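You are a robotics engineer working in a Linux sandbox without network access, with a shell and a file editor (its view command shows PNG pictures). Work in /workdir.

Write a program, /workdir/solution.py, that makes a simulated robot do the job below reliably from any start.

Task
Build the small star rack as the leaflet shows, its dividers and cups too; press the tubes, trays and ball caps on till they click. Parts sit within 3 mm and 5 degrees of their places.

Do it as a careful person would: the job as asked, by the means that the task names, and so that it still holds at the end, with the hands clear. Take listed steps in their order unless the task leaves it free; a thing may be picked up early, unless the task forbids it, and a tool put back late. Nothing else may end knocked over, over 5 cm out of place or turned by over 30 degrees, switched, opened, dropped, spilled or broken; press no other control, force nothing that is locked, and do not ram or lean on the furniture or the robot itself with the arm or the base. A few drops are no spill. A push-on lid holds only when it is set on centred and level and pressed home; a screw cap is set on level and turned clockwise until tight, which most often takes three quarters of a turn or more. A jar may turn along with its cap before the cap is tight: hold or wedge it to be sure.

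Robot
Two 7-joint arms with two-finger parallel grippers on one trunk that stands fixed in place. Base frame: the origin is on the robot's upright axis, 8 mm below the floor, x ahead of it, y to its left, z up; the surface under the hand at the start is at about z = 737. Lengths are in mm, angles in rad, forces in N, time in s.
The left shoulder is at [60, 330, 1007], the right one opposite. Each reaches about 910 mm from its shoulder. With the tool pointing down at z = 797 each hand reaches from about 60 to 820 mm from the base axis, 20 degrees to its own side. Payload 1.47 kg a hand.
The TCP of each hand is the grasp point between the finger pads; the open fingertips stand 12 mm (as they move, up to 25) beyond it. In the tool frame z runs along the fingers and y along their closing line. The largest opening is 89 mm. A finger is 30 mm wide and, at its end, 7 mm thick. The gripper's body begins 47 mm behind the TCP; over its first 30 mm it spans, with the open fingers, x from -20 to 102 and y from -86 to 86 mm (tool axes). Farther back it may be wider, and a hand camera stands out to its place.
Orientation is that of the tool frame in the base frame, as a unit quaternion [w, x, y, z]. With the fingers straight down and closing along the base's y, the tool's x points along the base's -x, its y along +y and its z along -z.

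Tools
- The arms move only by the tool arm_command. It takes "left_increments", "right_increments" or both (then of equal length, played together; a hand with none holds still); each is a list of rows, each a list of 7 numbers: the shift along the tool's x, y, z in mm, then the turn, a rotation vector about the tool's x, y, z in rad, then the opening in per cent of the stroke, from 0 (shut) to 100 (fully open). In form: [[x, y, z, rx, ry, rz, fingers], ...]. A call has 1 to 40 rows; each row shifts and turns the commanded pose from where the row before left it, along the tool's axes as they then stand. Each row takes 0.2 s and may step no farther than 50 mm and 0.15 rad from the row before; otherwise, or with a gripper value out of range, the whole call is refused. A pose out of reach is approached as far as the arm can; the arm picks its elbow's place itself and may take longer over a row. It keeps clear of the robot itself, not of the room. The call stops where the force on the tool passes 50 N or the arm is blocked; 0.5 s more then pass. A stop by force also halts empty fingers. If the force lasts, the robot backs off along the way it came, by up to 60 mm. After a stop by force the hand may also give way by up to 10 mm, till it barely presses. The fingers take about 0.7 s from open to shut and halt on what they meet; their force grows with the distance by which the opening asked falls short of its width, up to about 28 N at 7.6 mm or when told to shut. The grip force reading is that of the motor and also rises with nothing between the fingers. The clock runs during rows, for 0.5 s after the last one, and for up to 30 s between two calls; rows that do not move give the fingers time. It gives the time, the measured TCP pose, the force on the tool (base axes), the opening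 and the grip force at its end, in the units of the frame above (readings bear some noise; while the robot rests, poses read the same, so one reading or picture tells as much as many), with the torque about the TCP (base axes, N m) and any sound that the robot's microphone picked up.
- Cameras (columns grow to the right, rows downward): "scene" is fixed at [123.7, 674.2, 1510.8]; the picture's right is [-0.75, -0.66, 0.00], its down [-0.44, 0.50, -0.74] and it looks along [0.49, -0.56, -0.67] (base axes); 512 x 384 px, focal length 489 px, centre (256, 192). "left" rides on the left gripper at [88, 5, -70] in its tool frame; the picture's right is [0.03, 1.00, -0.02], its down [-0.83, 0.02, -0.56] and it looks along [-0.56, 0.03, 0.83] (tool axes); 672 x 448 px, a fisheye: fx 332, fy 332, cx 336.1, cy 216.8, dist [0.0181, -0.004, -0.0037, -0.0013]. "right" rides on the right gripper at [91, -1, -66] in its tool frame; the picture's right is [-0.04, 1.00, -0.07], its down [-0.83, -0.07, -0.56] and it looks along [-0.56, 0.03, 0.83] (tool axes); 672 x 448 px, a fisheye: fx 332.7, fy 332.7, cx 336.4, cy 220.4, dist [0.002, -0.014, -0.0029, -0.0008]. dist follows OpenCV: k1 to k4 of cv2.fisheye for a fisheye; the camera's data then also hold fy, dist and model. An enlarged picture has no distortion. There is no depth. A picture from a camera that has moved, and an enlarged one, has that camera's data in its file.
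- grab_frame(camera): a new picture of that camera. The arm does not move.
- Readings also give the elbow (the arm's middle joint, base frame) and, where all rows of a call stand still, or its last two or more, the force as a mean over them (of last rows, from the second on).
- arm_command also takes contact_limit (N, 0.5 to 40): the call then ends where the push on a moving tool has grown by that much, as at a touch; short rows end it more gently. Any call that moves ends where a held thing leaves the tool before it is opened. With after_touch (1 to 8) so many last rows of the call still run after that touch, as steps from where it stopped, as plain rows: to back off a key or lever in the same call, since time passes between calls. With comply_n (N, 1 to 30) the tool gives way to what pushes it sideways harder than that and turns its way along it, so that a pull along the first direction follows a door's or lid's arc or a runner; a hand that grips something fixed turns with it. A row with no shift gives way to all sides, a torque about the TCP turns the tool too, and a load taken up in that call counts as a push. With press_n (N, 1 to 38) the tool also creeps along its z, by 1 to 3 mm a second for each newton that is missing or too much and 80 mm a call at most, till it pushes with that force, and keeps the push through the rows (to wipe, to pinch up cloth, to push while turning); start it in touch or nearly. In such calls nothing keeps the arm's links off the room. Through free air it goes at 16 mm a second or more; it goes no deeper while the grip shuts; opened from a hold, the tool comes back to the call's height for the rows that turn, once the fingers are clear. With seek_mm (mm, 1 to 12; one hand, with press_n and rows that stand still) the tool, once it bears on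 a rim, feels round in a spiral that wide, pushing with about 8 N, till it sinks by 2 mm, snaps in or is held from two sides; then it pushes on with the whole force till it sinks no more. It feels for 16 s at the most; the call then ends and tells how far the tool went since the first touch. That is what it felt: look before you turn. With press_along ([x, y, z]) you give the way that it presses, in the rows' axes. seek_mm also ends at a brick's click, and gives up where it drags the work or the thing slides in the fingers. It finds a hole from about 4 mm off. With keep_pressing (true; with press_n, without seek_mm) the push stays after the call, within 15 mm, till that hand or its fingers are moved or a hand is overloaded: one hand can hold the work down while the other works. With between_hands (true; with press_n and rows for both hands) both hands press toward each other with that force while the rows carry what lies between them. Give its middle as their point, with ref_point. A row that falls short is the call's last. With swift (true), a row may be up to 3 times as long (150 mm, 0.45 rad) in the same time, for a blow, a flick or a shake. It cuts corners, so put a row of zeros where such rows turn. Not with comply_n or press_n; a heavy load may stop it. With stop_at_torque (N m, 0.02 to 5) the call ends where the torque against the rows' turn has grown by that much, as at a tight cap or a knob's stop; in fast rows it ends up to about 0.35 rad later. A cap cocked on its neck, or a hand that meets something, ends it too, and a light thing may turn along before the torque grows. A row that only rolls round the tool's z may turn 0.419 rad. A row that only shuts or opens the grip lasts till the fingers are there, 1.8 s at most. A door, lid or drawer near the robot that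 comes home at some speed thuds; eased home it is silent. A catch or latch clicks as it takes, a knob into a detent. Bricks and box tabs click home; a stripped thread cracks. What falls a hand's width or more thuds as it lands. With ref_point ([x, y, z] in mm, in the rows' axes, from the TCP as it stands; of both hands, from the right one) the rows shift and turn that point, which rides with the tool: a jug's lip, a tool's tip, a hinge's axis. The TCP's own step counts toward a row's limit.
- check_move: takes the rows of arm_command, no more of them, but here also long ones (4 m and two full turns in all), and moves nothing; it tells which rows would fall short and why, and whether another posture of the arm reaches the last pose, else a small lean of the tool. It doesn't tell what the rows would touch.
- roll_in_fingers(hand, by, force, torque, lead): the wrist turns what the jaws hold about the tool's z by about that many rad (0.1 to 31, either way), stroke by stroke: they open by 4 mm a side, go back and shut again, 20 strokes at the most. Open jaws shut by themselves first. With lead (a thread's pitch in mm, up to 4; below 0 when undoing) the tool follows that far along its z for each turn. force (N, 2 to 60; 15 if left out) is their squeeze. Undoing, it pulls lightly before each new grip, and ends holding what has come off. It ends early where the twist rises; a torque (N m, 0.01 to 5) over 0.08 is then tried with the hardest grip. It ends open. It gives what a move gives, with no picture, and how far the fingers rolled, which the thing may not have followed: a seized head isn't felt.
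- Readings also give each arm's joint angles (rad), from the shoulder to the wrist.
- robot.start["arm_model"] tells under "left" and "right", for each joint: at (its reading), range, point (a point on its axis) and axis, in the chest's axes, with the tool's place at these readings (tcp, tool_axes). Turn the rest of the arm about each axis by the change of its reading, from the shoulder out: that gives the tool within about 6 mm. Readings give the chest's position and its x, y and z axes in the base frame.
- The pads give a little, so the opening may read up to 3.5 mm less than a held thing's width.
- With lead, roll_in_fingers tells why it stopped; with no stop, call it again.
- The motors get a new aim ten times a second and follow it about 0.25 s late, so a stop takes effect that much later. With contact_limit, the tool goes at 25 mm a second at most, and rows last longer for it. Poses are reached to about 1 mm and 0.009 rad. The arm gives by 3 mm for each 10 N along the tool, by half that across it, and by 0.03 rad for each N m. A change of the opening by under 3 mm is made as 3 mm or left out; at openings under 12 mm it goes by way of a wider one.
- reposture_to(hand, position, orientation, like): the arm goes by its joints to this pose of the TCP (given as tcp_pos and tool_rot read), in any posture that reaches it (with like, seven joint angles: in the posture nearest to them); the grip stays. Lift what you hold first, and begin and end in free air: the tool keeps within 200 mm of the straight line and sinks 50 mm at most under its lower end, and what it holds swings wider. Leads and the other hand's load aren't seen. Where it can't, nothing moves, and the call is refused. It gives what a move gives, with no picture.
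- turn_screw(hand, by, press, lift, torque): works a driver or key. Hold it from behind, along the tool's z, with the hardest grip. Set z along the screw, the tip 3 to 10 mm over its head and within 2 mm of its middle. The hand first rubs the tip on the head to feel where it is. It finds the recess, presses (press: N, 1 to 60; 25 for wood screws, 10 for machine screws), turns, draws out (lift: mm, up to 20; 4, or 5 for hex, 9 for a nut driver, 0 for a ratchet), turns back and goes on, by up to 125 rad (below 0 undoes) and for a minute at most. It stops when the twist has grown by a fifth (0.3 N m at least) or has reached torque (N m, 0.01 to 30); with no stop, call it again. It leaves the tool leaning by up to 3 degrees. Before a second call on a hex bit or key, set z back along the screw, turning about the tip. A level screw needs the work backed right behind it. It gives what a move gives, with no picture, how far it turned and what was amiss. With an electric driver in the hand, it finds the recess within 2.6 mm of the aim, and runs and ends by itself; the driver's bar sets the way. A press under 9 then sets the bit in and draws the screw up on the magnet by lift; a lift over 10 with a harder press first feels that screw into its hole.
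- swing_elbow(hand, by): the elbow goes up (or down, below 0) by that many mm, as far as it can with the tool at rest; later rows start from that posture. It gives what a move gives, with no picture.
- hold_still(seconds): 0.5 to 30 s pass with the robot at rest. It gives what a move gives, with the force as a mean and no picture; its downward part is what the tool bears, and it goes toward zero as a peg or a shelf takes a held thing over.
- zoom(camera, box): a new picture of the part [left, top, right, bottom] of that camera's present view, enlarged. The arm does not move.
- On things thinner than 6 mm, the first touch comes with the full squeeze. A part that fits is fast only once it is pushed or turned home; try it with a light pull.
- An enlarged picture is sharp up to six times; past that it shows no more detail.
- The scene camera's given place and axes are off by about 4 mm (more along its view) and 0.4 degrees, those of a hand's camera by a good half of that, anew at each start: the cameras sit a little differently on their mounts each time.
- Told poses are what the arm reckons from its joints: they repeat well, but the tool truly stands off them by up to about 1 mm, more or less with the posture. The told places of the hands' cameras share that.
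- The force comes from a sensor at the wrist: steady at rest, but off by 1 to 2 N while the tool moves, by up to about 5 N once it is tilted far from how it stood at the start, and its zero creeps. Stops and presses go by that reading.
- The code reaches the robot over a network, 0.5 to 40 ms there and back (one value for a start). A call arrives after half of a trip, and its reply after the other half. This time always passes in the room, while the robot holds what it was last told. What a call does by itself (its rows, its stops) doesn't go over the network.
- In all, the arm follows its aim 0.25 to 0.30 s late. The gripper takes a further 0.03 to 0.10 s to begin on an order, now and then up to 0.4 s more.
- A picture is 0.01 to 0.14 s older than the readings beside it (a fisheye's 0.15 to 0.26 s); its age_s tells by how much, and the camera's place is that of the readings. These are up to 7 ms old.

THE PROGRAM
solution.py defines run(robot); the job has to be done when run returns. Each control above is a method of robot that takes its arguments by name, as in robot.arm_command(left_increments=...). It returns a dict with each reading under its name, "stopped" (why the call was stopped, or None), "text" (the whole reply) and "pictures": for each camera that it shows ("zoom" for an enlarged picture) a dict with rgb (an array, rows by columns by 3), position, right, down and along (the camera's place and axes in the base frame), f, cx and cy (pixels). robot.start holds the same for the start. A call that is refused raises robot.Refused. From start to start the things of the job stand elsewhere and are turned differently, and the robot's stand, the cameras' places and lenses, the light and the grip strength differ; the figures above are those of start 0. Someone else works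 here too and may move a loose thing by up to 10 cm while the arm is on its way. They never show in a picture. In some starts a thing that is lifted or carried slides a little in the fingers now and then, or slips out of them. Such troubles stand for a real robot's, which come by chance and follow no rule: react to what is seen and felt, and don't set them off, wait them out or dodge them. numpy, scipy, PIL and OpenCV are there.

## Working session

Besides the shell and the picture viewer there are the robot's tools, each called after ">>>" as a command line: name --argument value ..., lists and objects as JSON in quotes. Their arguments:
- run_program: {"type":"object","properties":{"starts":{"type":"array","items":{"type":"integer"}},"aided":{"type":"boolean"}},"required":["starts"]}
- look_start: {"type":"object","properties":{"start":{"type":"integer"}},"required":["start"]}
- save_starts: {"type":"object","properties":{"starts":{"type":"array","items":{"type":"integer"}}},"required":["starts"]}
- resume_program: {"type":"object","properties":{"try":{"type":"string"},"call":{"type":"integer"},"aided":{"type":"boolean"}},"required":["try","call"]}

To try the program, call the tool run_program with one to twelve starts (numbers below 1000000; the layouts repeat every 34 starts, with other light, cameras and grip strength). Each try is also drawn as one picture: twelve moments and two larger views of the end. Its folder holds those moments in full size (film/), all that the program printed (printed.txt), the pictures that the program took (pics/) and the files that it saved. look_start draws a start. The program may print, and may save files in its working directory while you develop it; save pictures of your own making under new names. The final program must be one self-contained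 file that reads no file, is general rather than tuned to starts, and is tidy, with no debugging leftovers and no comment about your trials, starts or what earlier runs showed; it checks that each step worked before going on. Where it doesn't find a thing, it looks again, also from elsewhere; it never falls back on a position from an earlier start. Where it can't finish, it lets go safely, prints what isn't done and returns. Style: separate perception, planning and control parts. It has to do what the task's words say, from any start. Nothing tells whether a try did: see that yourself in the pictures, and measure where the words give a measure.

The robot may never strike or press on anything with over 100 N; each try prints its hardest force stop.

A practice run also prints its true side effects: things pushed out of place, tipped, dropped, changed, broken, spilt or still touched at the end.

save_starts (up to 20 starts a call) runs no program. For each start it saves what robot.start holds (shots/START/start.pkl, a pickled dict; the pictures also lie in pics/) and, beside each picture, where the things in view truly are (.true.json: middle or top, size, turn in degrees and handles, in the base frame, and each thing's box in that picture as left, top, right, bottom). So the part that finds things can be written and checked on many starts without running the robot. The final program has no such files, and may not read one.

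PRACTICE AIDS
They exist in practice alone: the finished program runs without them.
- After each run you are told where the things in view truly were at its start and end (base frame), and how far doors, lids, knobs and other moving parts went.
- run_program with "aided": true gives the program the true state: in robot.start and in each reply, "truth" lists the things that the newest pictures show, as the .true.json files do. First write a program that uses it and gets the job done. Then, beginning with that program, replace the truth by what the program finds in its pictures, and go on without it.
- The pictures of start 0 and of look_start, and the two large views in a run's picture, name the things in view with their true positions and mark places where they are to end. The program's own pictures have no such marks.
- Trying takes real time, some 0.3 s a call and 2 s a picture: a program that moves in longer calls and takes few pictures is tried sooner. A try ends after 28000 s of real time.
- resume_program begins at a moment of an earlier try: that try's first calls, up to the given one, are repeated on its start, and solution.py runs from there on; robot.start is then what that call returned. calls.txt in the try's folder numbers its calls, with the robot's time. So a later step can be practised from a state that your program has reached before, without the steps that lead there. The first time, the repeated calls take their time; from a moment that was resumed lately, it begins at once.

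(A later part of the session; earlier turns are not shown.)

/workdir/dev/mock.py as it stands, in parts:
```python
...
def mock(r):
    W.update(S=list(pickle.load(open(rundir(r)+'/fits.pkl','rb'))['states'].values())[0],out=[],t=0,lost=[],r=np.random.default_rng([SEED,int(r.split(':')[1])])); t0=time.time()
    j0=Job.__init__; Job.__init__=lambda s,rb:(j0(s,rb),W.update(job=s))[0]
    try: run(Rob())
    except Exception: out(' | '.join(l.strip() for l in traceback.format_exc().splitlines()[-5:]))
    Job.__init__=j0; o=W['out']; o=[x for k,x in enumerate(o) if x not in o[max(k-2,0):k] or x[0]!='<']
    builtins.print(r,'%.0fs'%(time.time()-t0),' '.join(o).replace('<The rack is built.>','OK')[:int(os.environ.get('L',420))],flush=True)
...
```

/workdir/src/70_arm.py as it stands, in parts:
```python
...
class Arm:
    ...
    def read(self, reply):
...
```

```bash
cd /workdir && ./lr
```

```text
/workdir/runs/030_start15
 116.5 #2 [(array([390.8, 45.8, 763.5]), 0.005026719662755173), (array([460.2, -108 , 763.1]), 0.0035014952309960616), (array([420 , -89.1, 762.8]), 0
 116.5 #2 == STEP 2 purple divider cpu 0
 120.2 #4 go r 13 [389.4 -8.5 989.5] tilt 26 spin -179 err [-0.5 -1.1 0.2] r[0 -0.1 0.1] q3 0.9
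 120.2 #5 find f1 purple divider [431 56 746.] t89 missing {}
 125.0 #7 go r 14 [438.5 0.2 859.2] tilt 26 spin -90 err [-0.3 0.3 -0.4] r[0.1 0 -0.2] q3 0.5
 125.0 #9 refit purple divider f2 True s0.92 [450.3 57.4 746.] tilt 90 moved [0.4 -0.8 -0.3] r[0 0.1 0.1]
 125.0 #9 DRAG
 128.9 #11 go r 11 [435.8 27.3 855.9] tilt 14 spin -75 err [0 0.2 -0.3] r[0.2 -0.1 -0.1] q3 0.3
 132.9 #12 feel r 4.0 left 0.0 off [0.1 0.1 0.6] r[0.3 0 -0.1] F [0 0.2 0.2]
 134.7 #13 feel r 2.5 left 6.6 off [0 0 6.6] r[0.3 0 -0.1] F [0.3 0.4 0.5]
 138.3 #14 wipe [12.4 -46.4 0.] [448.3 -17.8 774.6] F [-0.9 2.3 3.6]
 141.9 #16 go r 9 [448.8 -19.3 850.5] tilt 14 spin -74 err [0.5 -1.5 -1.] r[0 0 0.] q3 0.3
 146.1 #19 go r 11 [451.1 -48.2 858.5] tilt 25 spin -90 err [-0.5 -0.9 -0.8] r[0 0 0.] q3 0.4
 146.1 #21 refit purple divider f3 False s0.40 [462.7 11 746.] tilt 90 moved [0 0 0.] r[0 0 0.]
 146.1 #21 STUDY
 148.1 #23 go r 4 [444.8 -22.4 896.7] tilt 25 spin -90 err [-0.6 -0.2 -0.4] r[0 0 0.] q3 0.4
 151.6 #26 go r 12 [406.8 72 899.8] tilt 13 spin -30 err [0.1 -0.1 -0.8] r[0 0 -0.2] q3 0.5
 155.4 #29 go r 14 [474.2 64.6 900.9] tilt 12 spin -120 err [-0.1 -0.2 0.3] r[0 -0.2 -0.1] q3 0.3
 160.9 #32 go r 22 [428.8 -11.7 901.] tilt 13 spin 90 err [0.5 -0.3 0.] r[0.2 0 0.2] q3 0.0
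 160.9 #33 tumbled f4 purple [436.9 34.6 753.8] purple divider [434 39 746.] t90 s0.72
 160.9 #33 RECOVER the purple divider does not lie as it seemed to
 160.9 #33 == STEP 2 purple divider cpu 7
 170.2 #35 go r 25 [442.4 -17.9 858.7] tilt 25 spin -90 err [0.5 -0.7 -0.2] r[-0.1 0.3 -0.] q3 0.2
 170.2 #37 refit purple divider f5 True s0.90 [453.2 40.5 745.8] tilt 90 moved [0.1 -0.2 0.2] r[-0.1 0.1 -0.1]
 170.2 #37 pick? purple divider [434 39 746.] None
 170.2 #37 pick? purple divider [434 39 746.] right grasp 2 w30 lean 15 slant 0.00 cost 5.4
 174.4 #39 go r 11 [442.6 -4.1 852.5] tilt 14 spin -84 err [-0.1 -0.1 0.3] r[0.1 -0.1 -0.1] q3 0.0
 174.4 #41 refit purple divider f6 True s0.85 [453.1 40 745.9] tilt 90 moved [-0.1 -0.5 0.1] r[0.3 0 -0.]
 174.4 #41 pick? purple divider [434 38 746.] right grasp 0 w30 lean 15 slant 0.00 cost 5.3
 175.7 #42 go r 1 [442.5 -4.1 852.5] tilt 14 spin -84 err [-0.1 0.4 0.3] r[0.2 0 -0.1] q3 0.0
 179.9 #43 feel r 5.0 left 0.0 off [-0.3 -0.9 0.5] r[0.2 0 -0.1] F [0.2 0.4 0.9]
 181.0 #44 feel r 3.0 left 5.6 off [-0.3 -1 5.5] r[0.2 0 -0.1] F [0.1 0.3 0.8]
 182.2 #45 opening 0 -> 29.9 F [-1 0.6 2.6]
 183.6 #46 feel r 5 left 0.0 off [-0.2 -1.6 -0.2] r[0.1 0 -0.1] F [0 0.2 0.]
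 186.0 #47 go r 8 [442.9 -5.5 852.1] tilt 14 spin -84 err [0.3 -1 0.1] r[0.2 0 -0.1] q3 0.1
 186.0 #48 held divider f7 s0.88 n238 moved [1.1 0 1.4] r[-0.1 -0.8 0.4]
 186.0 #48 HAND_OVER
 194.3 #49 go r 28 [559.9 -480.3 1115.9] tilt 26 spin 90 err [-0.1 -0.3 0.9] r[0.1 0 0.] q3 -0.6
 197.6 #51 go l 12 [538.8 258.4 955.5] tilt 56 spin -23 err [-0.7 0.3 -1.1] r[0.3 -0.1 -0.1] q3 0.1
 203.1 #54 go r 18 [470.6 134.6 973.3] tilt 29 spin -179 err [0.6 -0.4 -1.4] r[-0.3 -0.1 0.1] q3 0.0
 205.3 #55 go r 7 [470.3 170.2 913.2] tilt 29 spin -179 err [0.3 0.2 -0.8] r[-0.2 0 0.1] q3 0.0
 205.3 #56 held divider f8 s0.92 n236 moved [1 0 1.1] r[0.3 -1.2 0.4]
 206.9 #57 go l 4 [530.7 230.6 935.5] tilt 57 spin -23 err [-0.2 0.2 -1.1] r[0.1 0.1 -0.2] q3 0.1
 209.1 #58 feel l 4.0 left 0.0 off [-0.1 0.1 -0.3] r[0.1 0.2 -0.2] F [-0.4 -0.1 0.4]
 210.3 #59 opening 0 -> 2.9 F [-0.2 -0.4 0.3]
 211.3 #60 opening 38.99999709980467 -> 38.9 F [0.3 -0.2 0.2]
 213.4 #61 go r 7 [470.6 134.5 973.9] tilt 30 spin -179 err [0.5 -0.6 -0.5] r[0.2 0.1 0.1] q3 0.0
 218.9 #63 go r 18 [557.9 -480 1115.] tilt 26 spin 90 err [-2.1 0 0.] r[0.1 0 0.] q3 -0.6
 220.1 #64 opening 88.8 -> 88.7 F [0.1 0.1 0.2]
 220.1 #64 SEAT
 226.8 #66 go l 29 [556.6 35.2 851.7] tilt 14 spin -173 err [-0.1 0.3 -1.1] r[0.1 0.2 -0.] q3 0.2
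 226.8 #67 rack f9 True s0.90 moved [-0.3 0.5 -0.3] r[0 0 0.1] tilt 0.16
 226.8 #68 register True s0.79 [-2.3 -0.9 -1.4]
 226.8 #68 held divider f10 s0.87 n561 moved [-1.5 0 -0.] r[-0.1 -0.1 -0.1]
 232.8 #75 settle 7 [0.2 -0.3 -0.4] r[-0.1 0.3 -0.]
 238.4 #76 feel l 4.0 left 0.0 off [-0.4 -0.5 1.4] r[0.1 0 0.] F [-0.2 0.3 2.9]
 239.4 #77 opening 14.1 -> 13.9 F [0.1 0.2 0.8]
 241.4 #78 go l 6 [556.8 35.2 852.8] tilt 15 spin -173 err [-0.9 -0.3 0.5] r[-0.3 -0.4 0.1] q3 0.3
 241.4 #78 FINISH
 241.4 #79 rack f11 True s0.91 moved [0.5 0.3 0.3] r[0 -0.1 -0.1] tilt 0.22
 241.4 #80 register True s0.82 [-2 -1 -1.1]
 241.4 #80 seated purple divider f12 s0.84 n523 off [0.5 0.4 0.2] r[0.2 -0.8 0.]
 241.4 #80 == STEP 2 purple divider cpu 12
 241.4 #80 pick? purple divider [460 -108 763.] left grasp 3 w3 lean 0 slant -0.00 cost 1.2
 246.3 #82 go l 16 [459.7 -108.6 850.7] tilt 0 spin 101 err [-0.5 -0.5 -0.3] r[0 -0.3 0.] q3 0.6
 246.3 #84 refit purple divider f13 True s0.90 [460.3 -108.2 744.4] tilt 0 moved [0 -0.2 0.3] r[0 0.1 -0.1]
 246.3 #84 pick? purple divider [460 -108 763.] left grasp 3 w3 lean 0 slant -0.00 cost 1.2
 247.6 #85 go l 1 [459.8 -108.4 850.7] tilt 0 spin 101 err [-0.5 -0.1 -0.3] r[0 -0.4 0.1] q3 0.6
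 251.2 #86 feel l 5.0 left 0.0 off [-0.6 0.2 -0.2] r[0 -0.4 0.1] F [-0.1 0.3 0.7]
 252.4 #87 opening 0 -> 2.9 F [-0.2 0.4 1.]
 253.8 #88 feel l 5 left 0.0 off [-0.2 0.1 0.2] r[0.1 -0.2 -0.1] F [-0.4 0.4 0.1]
 256.2 #89 go l 8 [459.8 -108.2 864.1] tilt 0 spin 101 err [-0.5 0.1 -0.5] r[0 -0.1 -0.] q3 0.7
 256.2 #90 held divider f14 s0.81 n202 moved [0.9 -0.1 0.5] r[-0.3 0.2 0.]
 256.2 #90 SEAT
 261.4 #92 go l 21 [568.6 -43.2 847.] tilt 0 spin -173 err [-0.7 0.1 -0.2] r[0.1 0.3 -0.1] q3 0.3
 261.4 #93 rack f15 True s0.89 moved [-0.3 0.1 0.3] r[0 0.1 0.] tilt 0.15
 261.4 #94 register True s0.81 [-2.1 -0.7 -0.9]
 261.4 #94 held divider f16 s0.86 n600 moved [0.8 -0.1 0.3] r[-0.3 0.3 0.1]
 264.2 #97 settle 3 [0.1 0.2 2.4] r[0.2 0.2 0.3]
 270.2 #98 feel l 4.0 left 0.0 off [0.7 0.2 1.] r[-0.3 0.2 -0.4] F [-0.5 0.6 3.6]
 271.1 #99 opening 14.1 -> 13.9 F [0 0.2 0.2]
 273.1 #100 go l 6 [568.4 -43.3 848.6] tilt 0 spin -174 err [0 0.2 -1.5] r[-0.3 0.2 -0.4] q3 0.3
 273.1 #100 FINISH
 273.1 #101 rack f17 True s0.87 moved [0.4 0.1 -0.] r[0 0 -0.1] tilt 0.18
 273.1 #102 register True s0.80 [-2 -1.1 -1.]
 273.1 #102 seated purple divider f18 s0.84 n543 off [0.3 -0.7 0.1] r[0.1 -0.3 -0.1]
 279.6 #105 go l 17 [560.5 479.8 1114.7] tilt 26 spin -89 err [0.5 -0.2 -0.3] r[-0.2 0 0.2] q3 -0.1
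 281.0 #106 opening 88.8 -> 88.4 F [-0.5 -0.4 0.2]
```

```bash
cd /workdir && cat dev/mock.py && cat dev/t_reach.py
```

```text
"""offline logic/planner test: true poses instead of perception, IK instead of the robot. usage: mock.py [-d droprate] [-s seed] [-v] RUN:START..."""
exec(open('/workdir/dev/dv.py').read())
import traceback,builtins
A=sys.argv[1:]; opt=lambda k,d: (A.pop(A.index(k)+1),A.remove(k))[0] if k in A else d
RATE=float(opt('-d',0)); SEED=int(opt('-s',0)); V='-v' in A; A=[a for a in A if a!='-v']; W={}
def out(s): W['out'].append(s); V and builtins.print(s)
def print(s): out('<%s>'%s.replace('Trying again: ','').replace('the ',''))
SPARE_TRIES=int(os.environ.get('SPARE',SPARE_TRIES))
class Rob:
    class Refused(Exception): pass
def _init(s,robot,side):
    m=W['S']['arms'][side=='right']; s.robot,s.side,s.chain,s.load,s.busy,s.clicks,s.failures=robot,side,Chain(W['S']['model'],side),None,False,0,[]
    s.mount,s.told_mount,s.asked,s.opening,s.stopped,s.force=m[0],m[1],STROKE,STROKE,None,np.zeros(3); s.at=s.aim=s.rest; s.joints=s.chain.solve(s.at[None])[0][0]
def _command(s,poses,**o):
    g=np.array([gap_between(a,b) for a,b in zip([s.aim]+poses,poses)]); assert g[:,0].max()<50 and g[:,1].max()<.15,g.max(0); assert 0<=s.asked<=STROKE
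    W['t']+=.2*len(poses)+.5; s.at=s.aim=poses[-1]; s.joints=s.chain.solve(s.at[None])[0][0]; s.stopped=None
    if s.asked or not s.load: s.opening=s.asked
    if s.load and len(poses)>8 and not o and W['r'].random()<RATE: s.opening=0; s.at=s.aim=poses[W['r'].integers(len(poses))]; s.joints=s.chain.solve(s.at[None])[0][0]; p=s.load.part; e=Slipped(s); drop(p,e.where); raise e
    return True
def drop(p,where):
    sc=W['job'].scene; r=W['r']; t=Terrain(sc.board,sc.parts); rests=[x for x,_ in RESTS[p.kind]]+([pose(Z*45.5,turn(X*math.pi))] if p.kind=='cup' else [])
    for k in range(3000):
        xy=where[:2]+r.normal(0,25+k/10,2); fl=[h for h,c in sc.floors(xy,p.kind!='tray') if c]
        if not fl: continue
        at=level_pose(*xy,max(fl),r.random()*7)@rests[r.integers(len(rests)>1,len(rests))]
        if p.kind=='divider' and .6<t.rise(apply(at,SKINS[p.kind]),1)<34:
            from scipy.optimize import linprog
            c=apply(at,(0,0,17)); q=apply(at,SKINS[p.kind]); q=q[q[:,2]<c[2]-1]; a,b,z=linprog([0,0,1],-np.c_[(q-c)[:,:2],np.ones(len(q))],-t.heights(q,1),bounds=[(-.7,.7)]*2+[(None,None)]).x
            at=pose((c[0],c[1],z+1.6),swing(Z,(-a,-b,1)))@shifted(at,-c); at=shifted(at,Z*t.rise(apply(at,SKINS[p.kind]),1))
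            if np.hypot(a,b)>.69 or apply(at,(0,0,17))[2]>z+3.5: continue
        if t.rise(apply(at,HULLS[p.kind]),1)<.6 and on_bare_table(apply(inverse(sc.board),at[:3,3])): W['lost'].append(Part(p.colour,p.kind,at)); out('DROP%s'%apply(inverse(sc.rack if sc.built else sc.board),W['lost'][-1].middle).round().astype(int)); return
def _feel(s,goal,force,step=5.):
    if force==2.5: goal=shifted(goal,Z*4)
    s.command(s.line_to(goal,step),contact_limit=force); s.stopped='touch' if step==2. else None; return 1.*(step==2.)
def _bear(s,*a): s.clicks+=1
class FV:
    def __init__(s,a): s.tool=a.at; s.eye=(a.at@a.mount)[:3,3]; s.hand=Shape()
    def mask(s,p): return s
def _can(s,poses): return s.chain.solve(np.array(poses))[1].max()<3
Arm.__init__,Arm.command,Arm.feel,Arm.bear_down,Arm.look,Arm.can_follow=_init,_command,_feel,_bear,lambda s,*a:FV(s),_can
def _find(s,*a): s.parts+=W['lost']; W['lost']=[]
def _refit(s,p,v): p.examined=True; return True
Scene.find,Scene.refit,Scene.forget_moved,Scene.fit_rack,Scene.fit_seated,Scene.sightings,Scene.least_seen=_find,_refit,lambda *a:0,lambda *a:True,lambda s,p,v:Fit(p.at,1),lambda *a:[],lambda s,v,h:np.r_[h[:2],s.board[2,3]+12]
register=lambda *a:True; fit_held=lambda load,views:Fit(views[0].tool@load.held,1)
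_grip=Hands.grip
def _g(s,pick,part,origin):
    f=pick.grasp.fits; pick.grasp.fits=lambda o:True; _grip(s,pick,part,origin); pick.grasp.fits=f; pick.arm.opening=pick.grasp.width
    if pick.cost>9 or V: out('%s%s%.0f%s'%(part.kind[:3],pick.arm.side[0].upper(),pick.cost,'' if pick.grasp in GRASPS[part.kind] else 'w%d'%pick.grasp.width))
Hands.grip=_g
def _survey(s):
    s.scene.board=W['S']['board']; s.scene.parts+=[Part(*p[:3]) for p in W['S']['parts']]
    for p in s.scene.parts: p.at=s.scene.come_to_rest(p.kind,p.at)
Hands.survey=_survey
_relay=Job.relay; Job.relay=lambda s,p,*a:(out('R'+p.kind[:3]),_relay(s,p,*a))[1]
Hands.study=lambda s,*a:None
_mr=Job.make_room
def _mroom(s,p):
    out('M')
    try: _mr(s,p)
    finally:
        if p not in s.scene.parts: W['lost'].append(p)
Job.make_room=_mroom
_dg=Hands.drag; Hands.drag=lambda s,*a:(out('G'),_dg(s,*a))[1]
_ho=Hands.hand_over; Hands.hand_over=lambda s,*a:(out('H'),_ho(s,*a))[1]
def mock(r):
    W.update(S=list(pickle.load(open(rundir(r)+'/fits.pkl','rb'))['states'].values())[0],out=[],t=0,lost=[],r=np.random.default_rng([SEED,int(r.split(':')[1])])); t0=time.time()
    j0=Job.__init__; Job.__init__=lambda s,rb:(j0(s,rb),W.update(job=s))[0]
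    try: run(Rob())
    except Exception: out(' | '.join(l.strip() for l in traceback.format_exc().splitlines()[-5:]))
    Job.__init__=j0; o=W['out']; o=[x for k,x in enumerate(o) if x not in o[max(k-2,0):k] or x[0]!='<']
    builtins.print(r,'%.0fs'%(time.time()-t0),' '.join(o).replace('<The rack is built.>','OK')[:int(os.environ.get('L',420))],flush=True)
if __name__=='__main__':
    for r in A: mock(r)
"""how often a randomly dropped part can be got at. usage: t_reach.py N kinds RUN:START..."""
import sys; ARG=sys.argv[1:]; sys.argv=['x']; __name__='m'
exec(open('/workdir/dev/mock.py').read())
import collections; P=builtins.print; C=collections.defaultdict(collections.Counter); ims=[]
def setup(r,seed,kind):
    W.update(S=list(pickle.load(open(rundir(r)+'/fits.pkl','rb'))['states'].values())[1],out=[],t=0,lost=[],r=np.random.default_rng([seed,int(r.split(':')[1]),len(kind)]))
    job=W['job']=Job(Rob()); job.hands.survey(); sc=job.scene; sc.parts.sort(key=lambda p:p.colour!='pink'); sc.parts[0].seat=pose(); sc.parts[0].home=True; g=W['r']
    slots=[(s,seat) for s in LEAFLET[1:] for seat in s.seats]; n=g.choice([k for k,(s,_) in enumerate(slots) if s.kind==kind])
    for s,seat in slots[:n+1]:
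        ps=[p for p in sc.loose if s.takes(p)]; p=min(ps,key=lambda p:length(p.middle-sc.rack[:3,3])) if s.kind=='divider' else ps[g.integers(len(ps))]; was=p.middle; p.seat=seat; p.at=sc.rack@seat; p.home=True
    sc.parts.remove(p); drop(p,was+max(g.uniform(-.5,.8),0)*(p.middle-was)+g.normal(0,30*(kind in ROUND),3)); p=W['lost'].pop(); sc.parts.append(p); return job,p,sc.rack@seat
for kind in ARG[1].split(','):
  for r in ARG[2:]:
    for seed in range(int(ARG[0])):
        job,p,goal=setup(r,seed,kind); h=job.hands; t=h.terrain(p); at=p.at
        try: job.fetch(p,goal); res=''.join(x[0] for x in W['out'] if x[0] in 'RHGM') or 'direct'
        except Trouble as e:
            res='FAIL-'+('nograsp' if not within_grasp(h.arms,t,Part('',kind,at)) else 'nospot' if not free_spots(t,job.scene.board,kind) else str(e)[-22:-6].replace(' ','_'))
            im=np.repeat((np.clip(t.fine-t.top+12,0,300)**.5*14).astype(np.uint8)[...,None],3,2); c=(apply(at,SKINS[kind])[:,:2]-MAP_CORNER).astype(int); im[c[:,0],c[:,1]]=(255,60,60); i,j=c.mean(0).astype(int)
            im=np.pad(im,((100,100),(100,100),(0,0)))[i:i+198,j:j+198][::-1,::-1].copy(); cv2.putText(im,'%s s%d %s'%(r,seed,res[5:]),(2,12),0,.4,(255,255,0)); cv2.putText(im,str(at[:2,3].round()),(2,192),0,.4,(255,255,0)); ims.append(np.pad(im,((1,1),(1,1),(0,0))))
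        C[kind][res]+=1
  P(kind,dict(C[kind]),flush=True)
if ims: save(os.environ.get('O','a.png'),ims[:18],min(6,len(ims)))
```

```bash
cd /workdir && cat src/35_finding.py src/38_tumbled.py
```

```text
# ======================================================================================
# PERCEPTION: finding the board and the parts in pictures from above
# ======================================================================================

def trust(view, points, pixels):
    """How much a view counts at each point: most from nearby and from straight above."""
    way = view.eye - points
    return sample(view.open_pixels(), pixels) * (np.maximum(way[..., 2], 0) * 300 / np.sum(way * way, -1)) ** 2


LIGHT_AND_HUES = np.array([(1, 1, 1), (7, -7, 0), (0, 7, -7)]).T / 3


def find_board(views):
    """The board's pose, from the rim of its top, all round which the colour changes in the same way."""
    xs, ys = np.arange(100, 940, 4.0), np.arange(-740, 740, 4.0)
    points = grid(xs, ys, [BOARD_GUESS]).reshape(len(xs), len(ys), 3)
    rise, total = 0.0, 0.03
    for view in views:
        pixels = view.project(points)
        weight = cv2.erode(trust(view, points, pixels), np.ones((5, 5)))[..., None]
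        colours = cv2.GaussianBlur(np.log(sample(view.tones, pixels)) @ LIGHT_AND_HUES, (0, 0), 1)
        slope = np.concatenate(np.gradient(colours, axis=(0, 1)), -1)
        rise, total = rise + weight * slope / (length(slope)[..., None] + 0.015), total + weight
    rise = cv2.GaussianBlur((rise / total).astype(np.float32), (0, 0), 1)
    rim, inward, yaws = BOARD.points[::2], np.cross(Z, BOARD.tangents[::2]), steps(16, 1) * DEG
    rows, columns = slice(55, 155), slice(120, 250)
    scores = np.zeros((len(yaws), *points[rows, columns].shape))
    for score, yaw in zip(scores, yaws):
        for (i, j, _), (a, b, _) in zip(np.rint(rim @ turn(Z * yaw).T / 4).astype(int), inward @ turn(Z * yaw).T):
            window = np.roll(rise, (-i, -j), (0, 1))[rows, columns]
            score += a * window[..., :3] + b * window[..., 3:]
    scores, best = length(scores), Fit(None)
    for k, i, j in sorted(np.argwhere(scores == ndimage.maximum_filter(scores, 7)), key=lambda peak: -scores[tuple(peak)])[:6]:
        at = level_pose(*points[rows, columns][i, j], yaws[k])
        at = search_pose(BOARD, at, views, at, (6, 6, 16), (0, 0, 0.8), 2.0)
        fit = refine_pose(BOARD, at, views, Freedom(at, [4, 4, 4], [0, 0, 1]), reaches=(4, 3, 2, 1.5))
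        best = fit if fit.support > best.support + 0.08 else best
    return best


HUES = {"purple": (-25, 24), "pink": (24, 75), "orange": (82, 163), "yellow": (165, 205)}
CUES = ["purple", "pink", "orange", "yellow", "blue", "white"]
CELL, LAYER = 2.0, 4.0
TIPPED = turn(Y * 90 * DEG)

# The ways that each kind may rest on a floor, its middle over the origin, and after what turn each looks the same.
RESTS = {
    "tray": [(pose(), 180)],
    "tube": [(pose(), 0), (pose((-35, 0, TUBE_RADIUS), TIPPED), 180)],
    "cap": [(pose(), 0), (pose((-14, 0, 8.3), turn(Y * 83 * DEG)), 360)],
    "divider": [(pose(), 180), (pose((-18, 0, 1.55), TIPPED), 360)],
    "cup": [(pose(), 180), (pose((-23, 0, 19), TIPPED), 360), (pose((0, 23, 28), turn(X * 90 * DEG)), 360)],
}
# Points of each kind that show its colour from most sides.
PROBES = {
    "tray": np.vstack([grid([-88, 88], [-60, -30, 0, 30, 60], [42]), grid([-50, 0, 50], [-60, 60], [42]), grid([-60, 60], [-35, 35], [14])]),
    "tube": np.vstack([Shape().ring(0, 0, 69.5, 6.8, 8).points, grid([0], [0], [5, 20, 35, 50, 62])]),
    "cap": np.vstack([Shape().ring(0, 0, BALL_HEIGHT, 7, 6).points, Shape().ring(0, 0, 3, 5.5, 4).points, grid([0], [0], [10, 24])]),
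    "divider": np.vstack([grid([0], [-53, -35, 0, 35, 53], [4, 26]), grid([0], [-10, 10], [39])]),
    "cup": np.vstack([grid([-16, 16], [-24, 0, 24], [4, 42]), grid([0], [-26, 26], [42])]),
}


class Part:
    """A part of the kit. Once it is in the rack, seat is its pose on the base tray; it is home when that is checked."""

    def __init__(self, colour, kind, at):
        self.colour, self.kind, self.at, self.shape = colour, kind, at, SHAPES[kind]
        self.seat, self.home, self.examined, self.studied = None, False, False, False

    def __str__(self):
        return f"{self.colour} {self.kind}"

    @property
    def middle(self):
        return apply(self.at, PROBES[self.kind].mean(0))


def colour_cues(view, board):
    """For each pixel, how much it looks like each colour of the kit; colours are taken against the board's."""
    logs = np.log(cv2.GaussianBlur(view.rgb.astype(np.float32), (0, 0), 0.9) + 6)
    points = apply(board, grid(steps(170, 6), steps(395, 6), [0]))
    pixels = view.project(points)
    weights = trust(view, points, pixels)
    if not weights.any():
        return None
    wood = sample(logs, pixels[weights > 0.15 * weights.max()])
    reference = np.median(wood, 0)
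    for _ in range(3):
        off = (wood - reference).std(1)
        reference = np.median(wood[off <= 1.2 * np.median(off)], 0)
    red, green, blue = np.moveaxis(logs - reference, -1, 0)
    hue, chroma = np.arctan2(red - green, blue - green) / DEG, np.hypot(red - green, blue - green)
    cues = {name: np.clip(((high - low) / 2 - np.abs(wrap(hue - (low + high) / 2, 360))) / 6 + 0.7, 0, 1)
            * np.clip((chroma - 0.12) / (0.55 if name in ("yellow", "orange") else 0.25), 0, 1) for name, (low, high) in HUES.items()}
    cues["blue"] = np.clip((blue - red - 0.5) / 0.35, 0, 1) * np.clip((green - red - 0.08) / 0.15, 0, 1)
    cues["white"] = (np.clip((1.12 * blue - 0.68 * red - 0.08 * green - 0.06) / 0.28, 0, 1) * (1 - cues["blue"])
                     * np.clip((0.1 + green - red) / 0.08, 0, 1) * np.clip((green + 0.6) / 0.3, 0, 1))
    return np.stack([cues[name] for name in CUES], -1).astype(np.float32)


class Overhead:
    """Colour cues of several views, brought together in level layers over a window of the table."""

    def __init__(self, views, board, middle, half):
        self.board, self.layers = board, {}
        self.cues = [(view, cues) for view in views for cues in [colour_cues(view, board)] if cues is not None]
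        self.xs, self.ys = (np.arange(m - h, m + h, CELL) for m, h in zip(middle, half))
        self.cells = grid(self.xs, self.ys).reshape(len(self.xs), len(self.ys), 2)

    def layer(self, height):
        """The mean cues at about a height: colours by rows by columns."""
        level = round((height - self.board[2, 3]) / LAYER)
        if level not in self.layers:
            size = self.cells.shape[1::-1]
            xs, ys = (cv2.resize(self.cells[..., k], (size[0] // 5, size[1] // 5)) for k in (0, 1))
            points = np.dstack([xs, ys, np.full_like(xs, self.board[2, 3] + level * LAYER)])
            total, weights = 0.0, 0.02
            for view, cues in self.cues:
                pixels = view.project(points).astype(np.float32)
                weight = cv2.resize(trust(view, points, pixels).astype(np.float32), size)[..., None]
                pixels = cv2.resize(pixels, size)
                seen = np.dstack([cv2.remap(np.ascontiguousarray(half), pixels, None, cv2.INTER_LINEAR) for half in np.dsplit(cues, 2)])
                total, weights = total + weight * seen, weights + weight
            self.layers[level] = np.ascontiguousarray(np.moveaxis(total / weights, -1, 0))
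        return self.layers[level]

    def mean_cue(self, colour, points):
        """For each cell, the mean cue at these points, taken from that cell."""
        total = np.zeros(self.cells.shape[:2], np.float32)
        rows, columns = total.shape
        for x, y, z in points:
            i, j = round(x / CELL), round(y / CELL)
            total[max(-i, 0):rows - max(i, 0), max(-j, 0):columns - max(j, 0)] += \
                self.layer(z)[CUES.index(colour), max(i, 0):rows + min(i, 0), max(j, 0):columns + min(j, 0)]
        return total / len(points)

    def propose(self, colour, kind, floors, count):
        """The likeliest poses of a kind on some floors, each a height with the cells where it is the floor."""
        found = []
        for (rest, period), (height, where) in itertools.product(RESTS[kind], floors):
            inside = apply(shifted(rest, Z * height), PROBES[kind])
            half = np.abs(inside[:, :2]).max(0) + (20 if kind == "tray" else 10)
            around = np.array(rounded_rectangle(*half, half.min() * 0.6, Z * inside[:, 2].mean()))[::2 if period == 0 else 1]
            yaws = np.arange(0, max(period, 1), min(30, 280 / half.max())) * DEG
            best, which = np.full(self.cells.shape[:2], -1.0, np.float32), np.zeros(self.cells.shape[:2], int)
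            for k, yaw in enumerate(yaws):
                score = self.mean_cue(colour, inside @ turn(Z * yaw).T) - 0.7 * self.mean_cue(colour, around @ turn(Z * yaw).T)
                which[score > best] = k
                best = np.maximum(best, score)
            peaks = (best == ndimage.maximum_filter(best, 2 * round(min(half.min(), 25) / CELL / 1.3) + 1)) & (best > 0.12) & where
            found += [(best[i, j], level_pose(*self.cells[i, j], height, yaws[which[i, j]]) @ rest)
                      for i, j in sorted(np.argwhere(peaks), key=lambda cell: -best[tuple(cell)])[:count]]
        return sorted(found, key=lambda pair: -pair[0])

def best_views(views, point, count=4):
    weights = [float(trust(view, point, view.project(point))) for view in views]
    return [views[k] for k in np.argsort(weights)[::-1][:count] if weights[k] > 0.12 * max(weights)]


def spun(at, centre, yaw):
    """A pose turned about the upright through a point."""
    return level_pose(*centre, yaw) @ shifted(at, -centre)


def fit_resting(kind, at, views, reach, turned=True):
    """Fits a part that rests on a floor near a guess; with turned, also the ways round that look much the same."""
    shape, middle = SHAPES[kind], apply(at, PROBES[kind].mean(0))
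    upright = tilt_of(at) < 0.3
    round_ = upright and kind in ("tube", "cap")
    ways = {"tray": 2, "cup": 2, "cap": 1 if upright else 6}.get(kind, 1) if turned else 1
    slack = 0 if round_ else {"tray": 4, "divider": 6, "cup": 12, "tube": 10, "cap": 30}[kind]
    step = max(0.6, 1.1 / max(view.scale(middle) for view in views))
    fits = []
    for way in range(ways):
        guess = search_pose(shape, spun(at, middle, 2 * math.pi * way / ways), views, pose(middle), (reach, reach, 0), (0, 0, slack),
                            step * (1.6 if kind == "tray" else 1))
        if kind == "tray":
            guess = search_pose(shape, guess, views, pose(middle), (2, 2, 6), (4, 4, 0), 1.6 * step)
        free = Freedom(pose(middle), (3, 3, 3 if kind == "tray" else 0.5), (2, 2, 2) if kind == "tray" else (0.2, 0.2, slack))
        fits.append(refine_pose(shape, guess, views, free, reaches=(2 * step, 1.2 * step, 0.7 * step), most=400))
    return max(fits, key=lambda fit: fit.support)


def clashes(part, others):
    """Whether a part would fill room that another one takes."""
    return any(length(part.middle - other.middle) < 200
               and (other.shape.distance(apply(inverse(other.at) @ part.at, PROBES[part.kind])) < 0.5).mean() > 0.15 for other in others)


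def colour_share(overhead, part, colour):
    """How much of a colour the views show on a part."""
    points = apply(part.at, PROBES[part.kind])
    total, weights = 0.0, 1e-6
    for view, cues in overhead.cues:
        pixels = view.project(points)
        weight = trust(view, points, pixels) * ~view.blockers.hides(points, view.eye)
        total, weights = total + weight @ sample(cues[..., CUES.index(colour)], pixels), weights + weight.sum()
    return total / weights


def find_parts(overhead, colour, kind, count, known, floors):
    """Up to so many parts of one colour and kind that are not known yet."""
    views, rated = [view.mask(known) for view, _ in overhead.cues], []
    for score, at in overhead.propose(colour, kind, floors, 2 * count + 3):
        part = Part(colour, kind, at)
        near = best_views(views, part.middle)
        if not near or clashes(part, known) or (kind == "tray" and any(merit > 1.2 for merit, _ in rated)):
            continue
        fit = fit_resting(kind, at, near, 6)
        part.at, share = fit.at, colour_share(overhead, Part(colour, kind, fit.at), colour)
        usual = tilt_of(fit.at) < 0.3 or kind == "cap"
        if fit.support > 0.38 and fit.count > 40 and share > 0.35:
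            outside = (np.abs(apply(inverse(overhead.board), part.middle)[:2]) - BOARD_HALF).max()
            doubt = 0.2 * (len(near) < 2) + 0.2 * np.clip(outside / 60, 0, 1) * (kind != "tray")
            rated.append((fit.support + 0.5 * score + 0.3 * share + 0.15 * usual - doubt, part))
    found = []
    for _, part in sorted(rated, key=lambda pair: -pair[0]):
        if len(found) < count and not clashes(part, known + found):
            found.append(part)
    return found


# ======================================================================================
# PERCEPTION: parts that have fallen, and may lie or lean in any way
# ======================================================================================

FAR = 1e4
LEAST_AREA = {"cap": 150, "tube": 250, "divider": 250, "cup": 700, "tray": 4000}


def depth_map(view, parts):
    """For each pixel, how far away the nearest of some parts is."""
    depth = np.full(view.size[::-1], FAR, np.float32)
    for part in parts:
        points = apply(part.at, SKINS[part.kind])
        pixels = view.project(points)
        inside = view.holds(pixels)
        columns, rows = np.rint(pixels[inside]).astype(int).T
        np.minimum.at(depth, (rows, columns), length(points[inside] - view.eye).astype(np.float32))
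    return cv2.erode(depth, np.ones((3, 3)))


class Silhouette:
    """For each pixel of a view a vote: 1 for a colour that no known part accounts for, -1 for another colour."""

    def __init__(self, view, board, colour, known):
        self.view, self.board, self.depth = view.mask(known), board, depth_map(view, known)
        alike = cv2.erode(depth_map(view, [part for part in known if part.colour == colour]), np.ones((5, 5))) < FAR
        cues = colour_cues(view, board)
        votes = 0 if cues is None else np.minimum(3 * cues[..., CUES.index(colour)] - 1, 1)
        self.votes = (votes * view.open_pixels() * ~alike).astype(np.float32)

    def votes_on(self, points):
        pixels = self.view.project(points)
        in_front = length(points - self.view.eye) < sample(self.depth, pixels, cv2.INTER_NEAREST) + 4
        return sample(self.votes, pixels) * in_front * self.view.holds(pixels)

    def patches(self, least):
        """Where the colour covers at least so many square mm of the table or the trays; the largest patch comes first."""
        labels, count = ndimage.label(cv2.morphologyEx(self.votes, cv2.MORPH_OPEN, np.ones((3, 3))) > 0.2)
        found = []
        for (rows, columns) in ndimage.value_indices(labels, ignore_value=0).values():
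            rays = self.view.rays(np.c_[columns, rows])
            reach = np.minimum(self.depth[rows, columns], (self.view.eye[2] - self.board[2, 3]) / np.maximum(-rays[:, 2], 1e-3))
            spot = np.median(self.view.eye + (reach[:, None] - 10) * rays, 0)
            area = np.sum((reach / self.view.focal[0]) ** 2)
            if area > least and on_bare_table(apply(inverse(self.board), spot)):
                found.append((area, spot))
        return [spot for _, spot in sorted(found, key=lambda pair: -pair[0])]


def on_bare_table(local):
    """Whether points, in the board's frame, are over the table and away from the leaflet and the things at its ends."""
    x, y = local[..., 0], local[..., 1]
    return (-x < BOARD_HALF[0] + 55) & (x < BOARD_HALF[0] + np.where(y > 50, 35, 220)) & (np.abs(y) < BOARD_HALF[1] + 150)


def sphere_of_directions(count):
    heights, angles = 1 - (2 * np.arange(count) + 1) / count, np.arange(count) * 2.399963
    return np.c_[np.sqrt(1 - heights ** 2)[:, None] * np.c_[np.cos(angles), np.sin(angles)], heights]


def fit_cap(at, views, axes, reaches, doubt):
    """Fits a cap in any attitude: first its ball, within some reaches along some axes, then the way its sleeve points.

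    The sleeve may be hidden behind the ball, so it keeps the way of the guess unless the edges outweigh a doubt."""
    shape, ball, frame = SHAPES["cap"], Shape().ball(0 * Z, BALL_RADIUS), pose(apply(at, BALL), axes)
    for shifts in reaches:
        frame = search_pose(ball, frame, views, frame, shifts, (0, 0, 0), 0.9)
    sizes = np.max(reaches, 0) / 2 + 0.3
    frame = refine_pose(ball, frame, views, Freedom(frame, sizes, (0, 0, 0))).at

    def merit(fit):
        return (fit.support - 0.5) * fit.count - doubt * angle_between(fit.at[:3, 2], at[:3, 2]) ** 0.7

    fits = [edge_support(shape, pose(frame[:3, 3], swing(Z, up)) @ pose(-BALL), views[-1:], tolerance=1.0)
            for up in (at[:3, 2], *sphere_of_directions(400))]
    free = Freedom(frame, np.minimum(sizes, 1.5), (6, 6, 6))
    return max((refine_pose(shape, fit.at, views, free) for fit in fits[:1] + sorted(fits, key=merit)[-8:]), key=merit)


def agreement(silhouettes, points):
    """How much the views speak for a part at each point; one view that sees nothing there outweighs the rest."""
    votes = np.array([silhouette.votes_on(points) for silhouette in silhouettes])
    local = apply(inverse(silhouettes[0].board), points)
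    sunk = local[..., 2] < -2 - BOARD_THICKNESS * (np.abs(local[..., :2]) > BOARD_HALF).any(-1)
    return np.where(sunk, -1, np.maximum(votes, 0).mean(0) + 0.6 * np.minimum(votes.min(0), 0))


def climb(score, poses, radius):
    """Improves each of many poses by random steps that grow smaller; gives the poses, the best first."""
    random, rows = np.random.default_rng(0), np.arange(len(poses))
    for size in np.geomspace(3 + radius / 10, 0.7, 16):
        moves = np.tile(np.eye(4), (len(poses), 14, 1, 1))
        moves[:, 1:8, :3, 3] = random.normal(0, size, (len(poses), 7, 3))
        moves[:, 6:, :3, :3] = Rotation.from_rotvec(random.normal(0, size / radius, (8 * len(poses), 3))).as_matrix().reshape(-1, 8, 3, 3)
        tries = poses[:, None] @ moves
        poses = tries[rows, score(tries.reshape(-1, 4, 4)).reshape(len(poses), -1).argmax(1)]
    return poses[np.argsort(-score(poses))]


def fit_tumbled(kind, silhouettes, spot):
    """Fits a part in any attitude near a spot: first into its silhouettes, then to the edges of the same views."""
    views, shape, hull = [silhouette.view for silhouette in silhouettes], SHAPES[kind], HULLS[kind]
    points = np.random.default_rng(0).permutation(SKINS[kind])[:140]
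    middle, radius = points.mean(0), length(hull - hull.mean(0)).max()
    cells = spot + grid(*[np.linspace(-1, 1, 41) * (radius + 35)] * 3).reshape(41, 41, 41, 3)
    filled = ndimage.gaussian_filter(np.maximum(agreement(silhouettes, cells), 0), 1)
    if filled.max() < 0.15:
        return Fit(pose(spot))
    labels = ndimage.label(filled > 0.6 * filled.max())[0]
    centre = cells[labels == labels.flat[filled.argmax()]].mean(0)

    def score(poses):
        return agreement(silhouettes, apply_each(poses, points - middle)).mean(1)

    poses = np.array([pose(centre, swing(Z, up)) for up in sphere_of_directions(150)])
    poses = (poses[:, None] @ spins(1 if kind in ROUND else 16)).reshape(-1, 4, 4)
    guesses = []
    for at in climb(score, poses[np.argsort(-score(poses))[:40 if kind in ROUND else 120]], radius) @ pose(-middle):
        if len(guesses) < 14 and all(offset_between(kind, at, other) > 0.25 * radius for other in guesses):
            guesses.append(at)
    fits = [refine_pose(shape, at, views, Freedom(at @ pose(middle), (3, 3, 3), (8, 8, 8 * (kind not in ROUND))), None, (3, 2, 1.4, 0.9), 250)
            for at in guesses]
    merits = [fit.support for fit in fits] + 0.5 * score(np.array([fit.at for fit in fits]) @ pose(middle))
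    return fits[merits.argmax()]
```

```bash
cd /workdir && python - <<'E'
s=open('dev/mock.py').read()
s=s.replace("return 1.*(step==2.)","return 1.*(step==2. or force==2.5)")
open('dev/mock.py','w').write(s)
E
./mk && time ./mock
```

```text
16:0 37s OK
16:2 46s Rcap OK
16:1 66s Rcap Rcap Rcap OK
16:4 78s Rcap Rcap Rcap Rcap Rcap Rcap OK
17:3 63s Rcap Rcap Rcap OK
17:6 44s Rcap OK
17:8 55s Rcap Rcap OK
17:5 69s Rcap capL10 Rcap Rcap OK
17:7 45s Rcap OK
17:10 56s Rcap Rcap OK
17:12 35s OK
17:11 74s Rcap Rcap Rcap Rcap OK
17:14 57s Rcap Rcap Rcap OK
17:13 53s Rcap Rcap OK
17:15 62s Rcap Rcap Rcap OK
real	7m14.422s
user	13m7.411s
sys	0m42.292s
```

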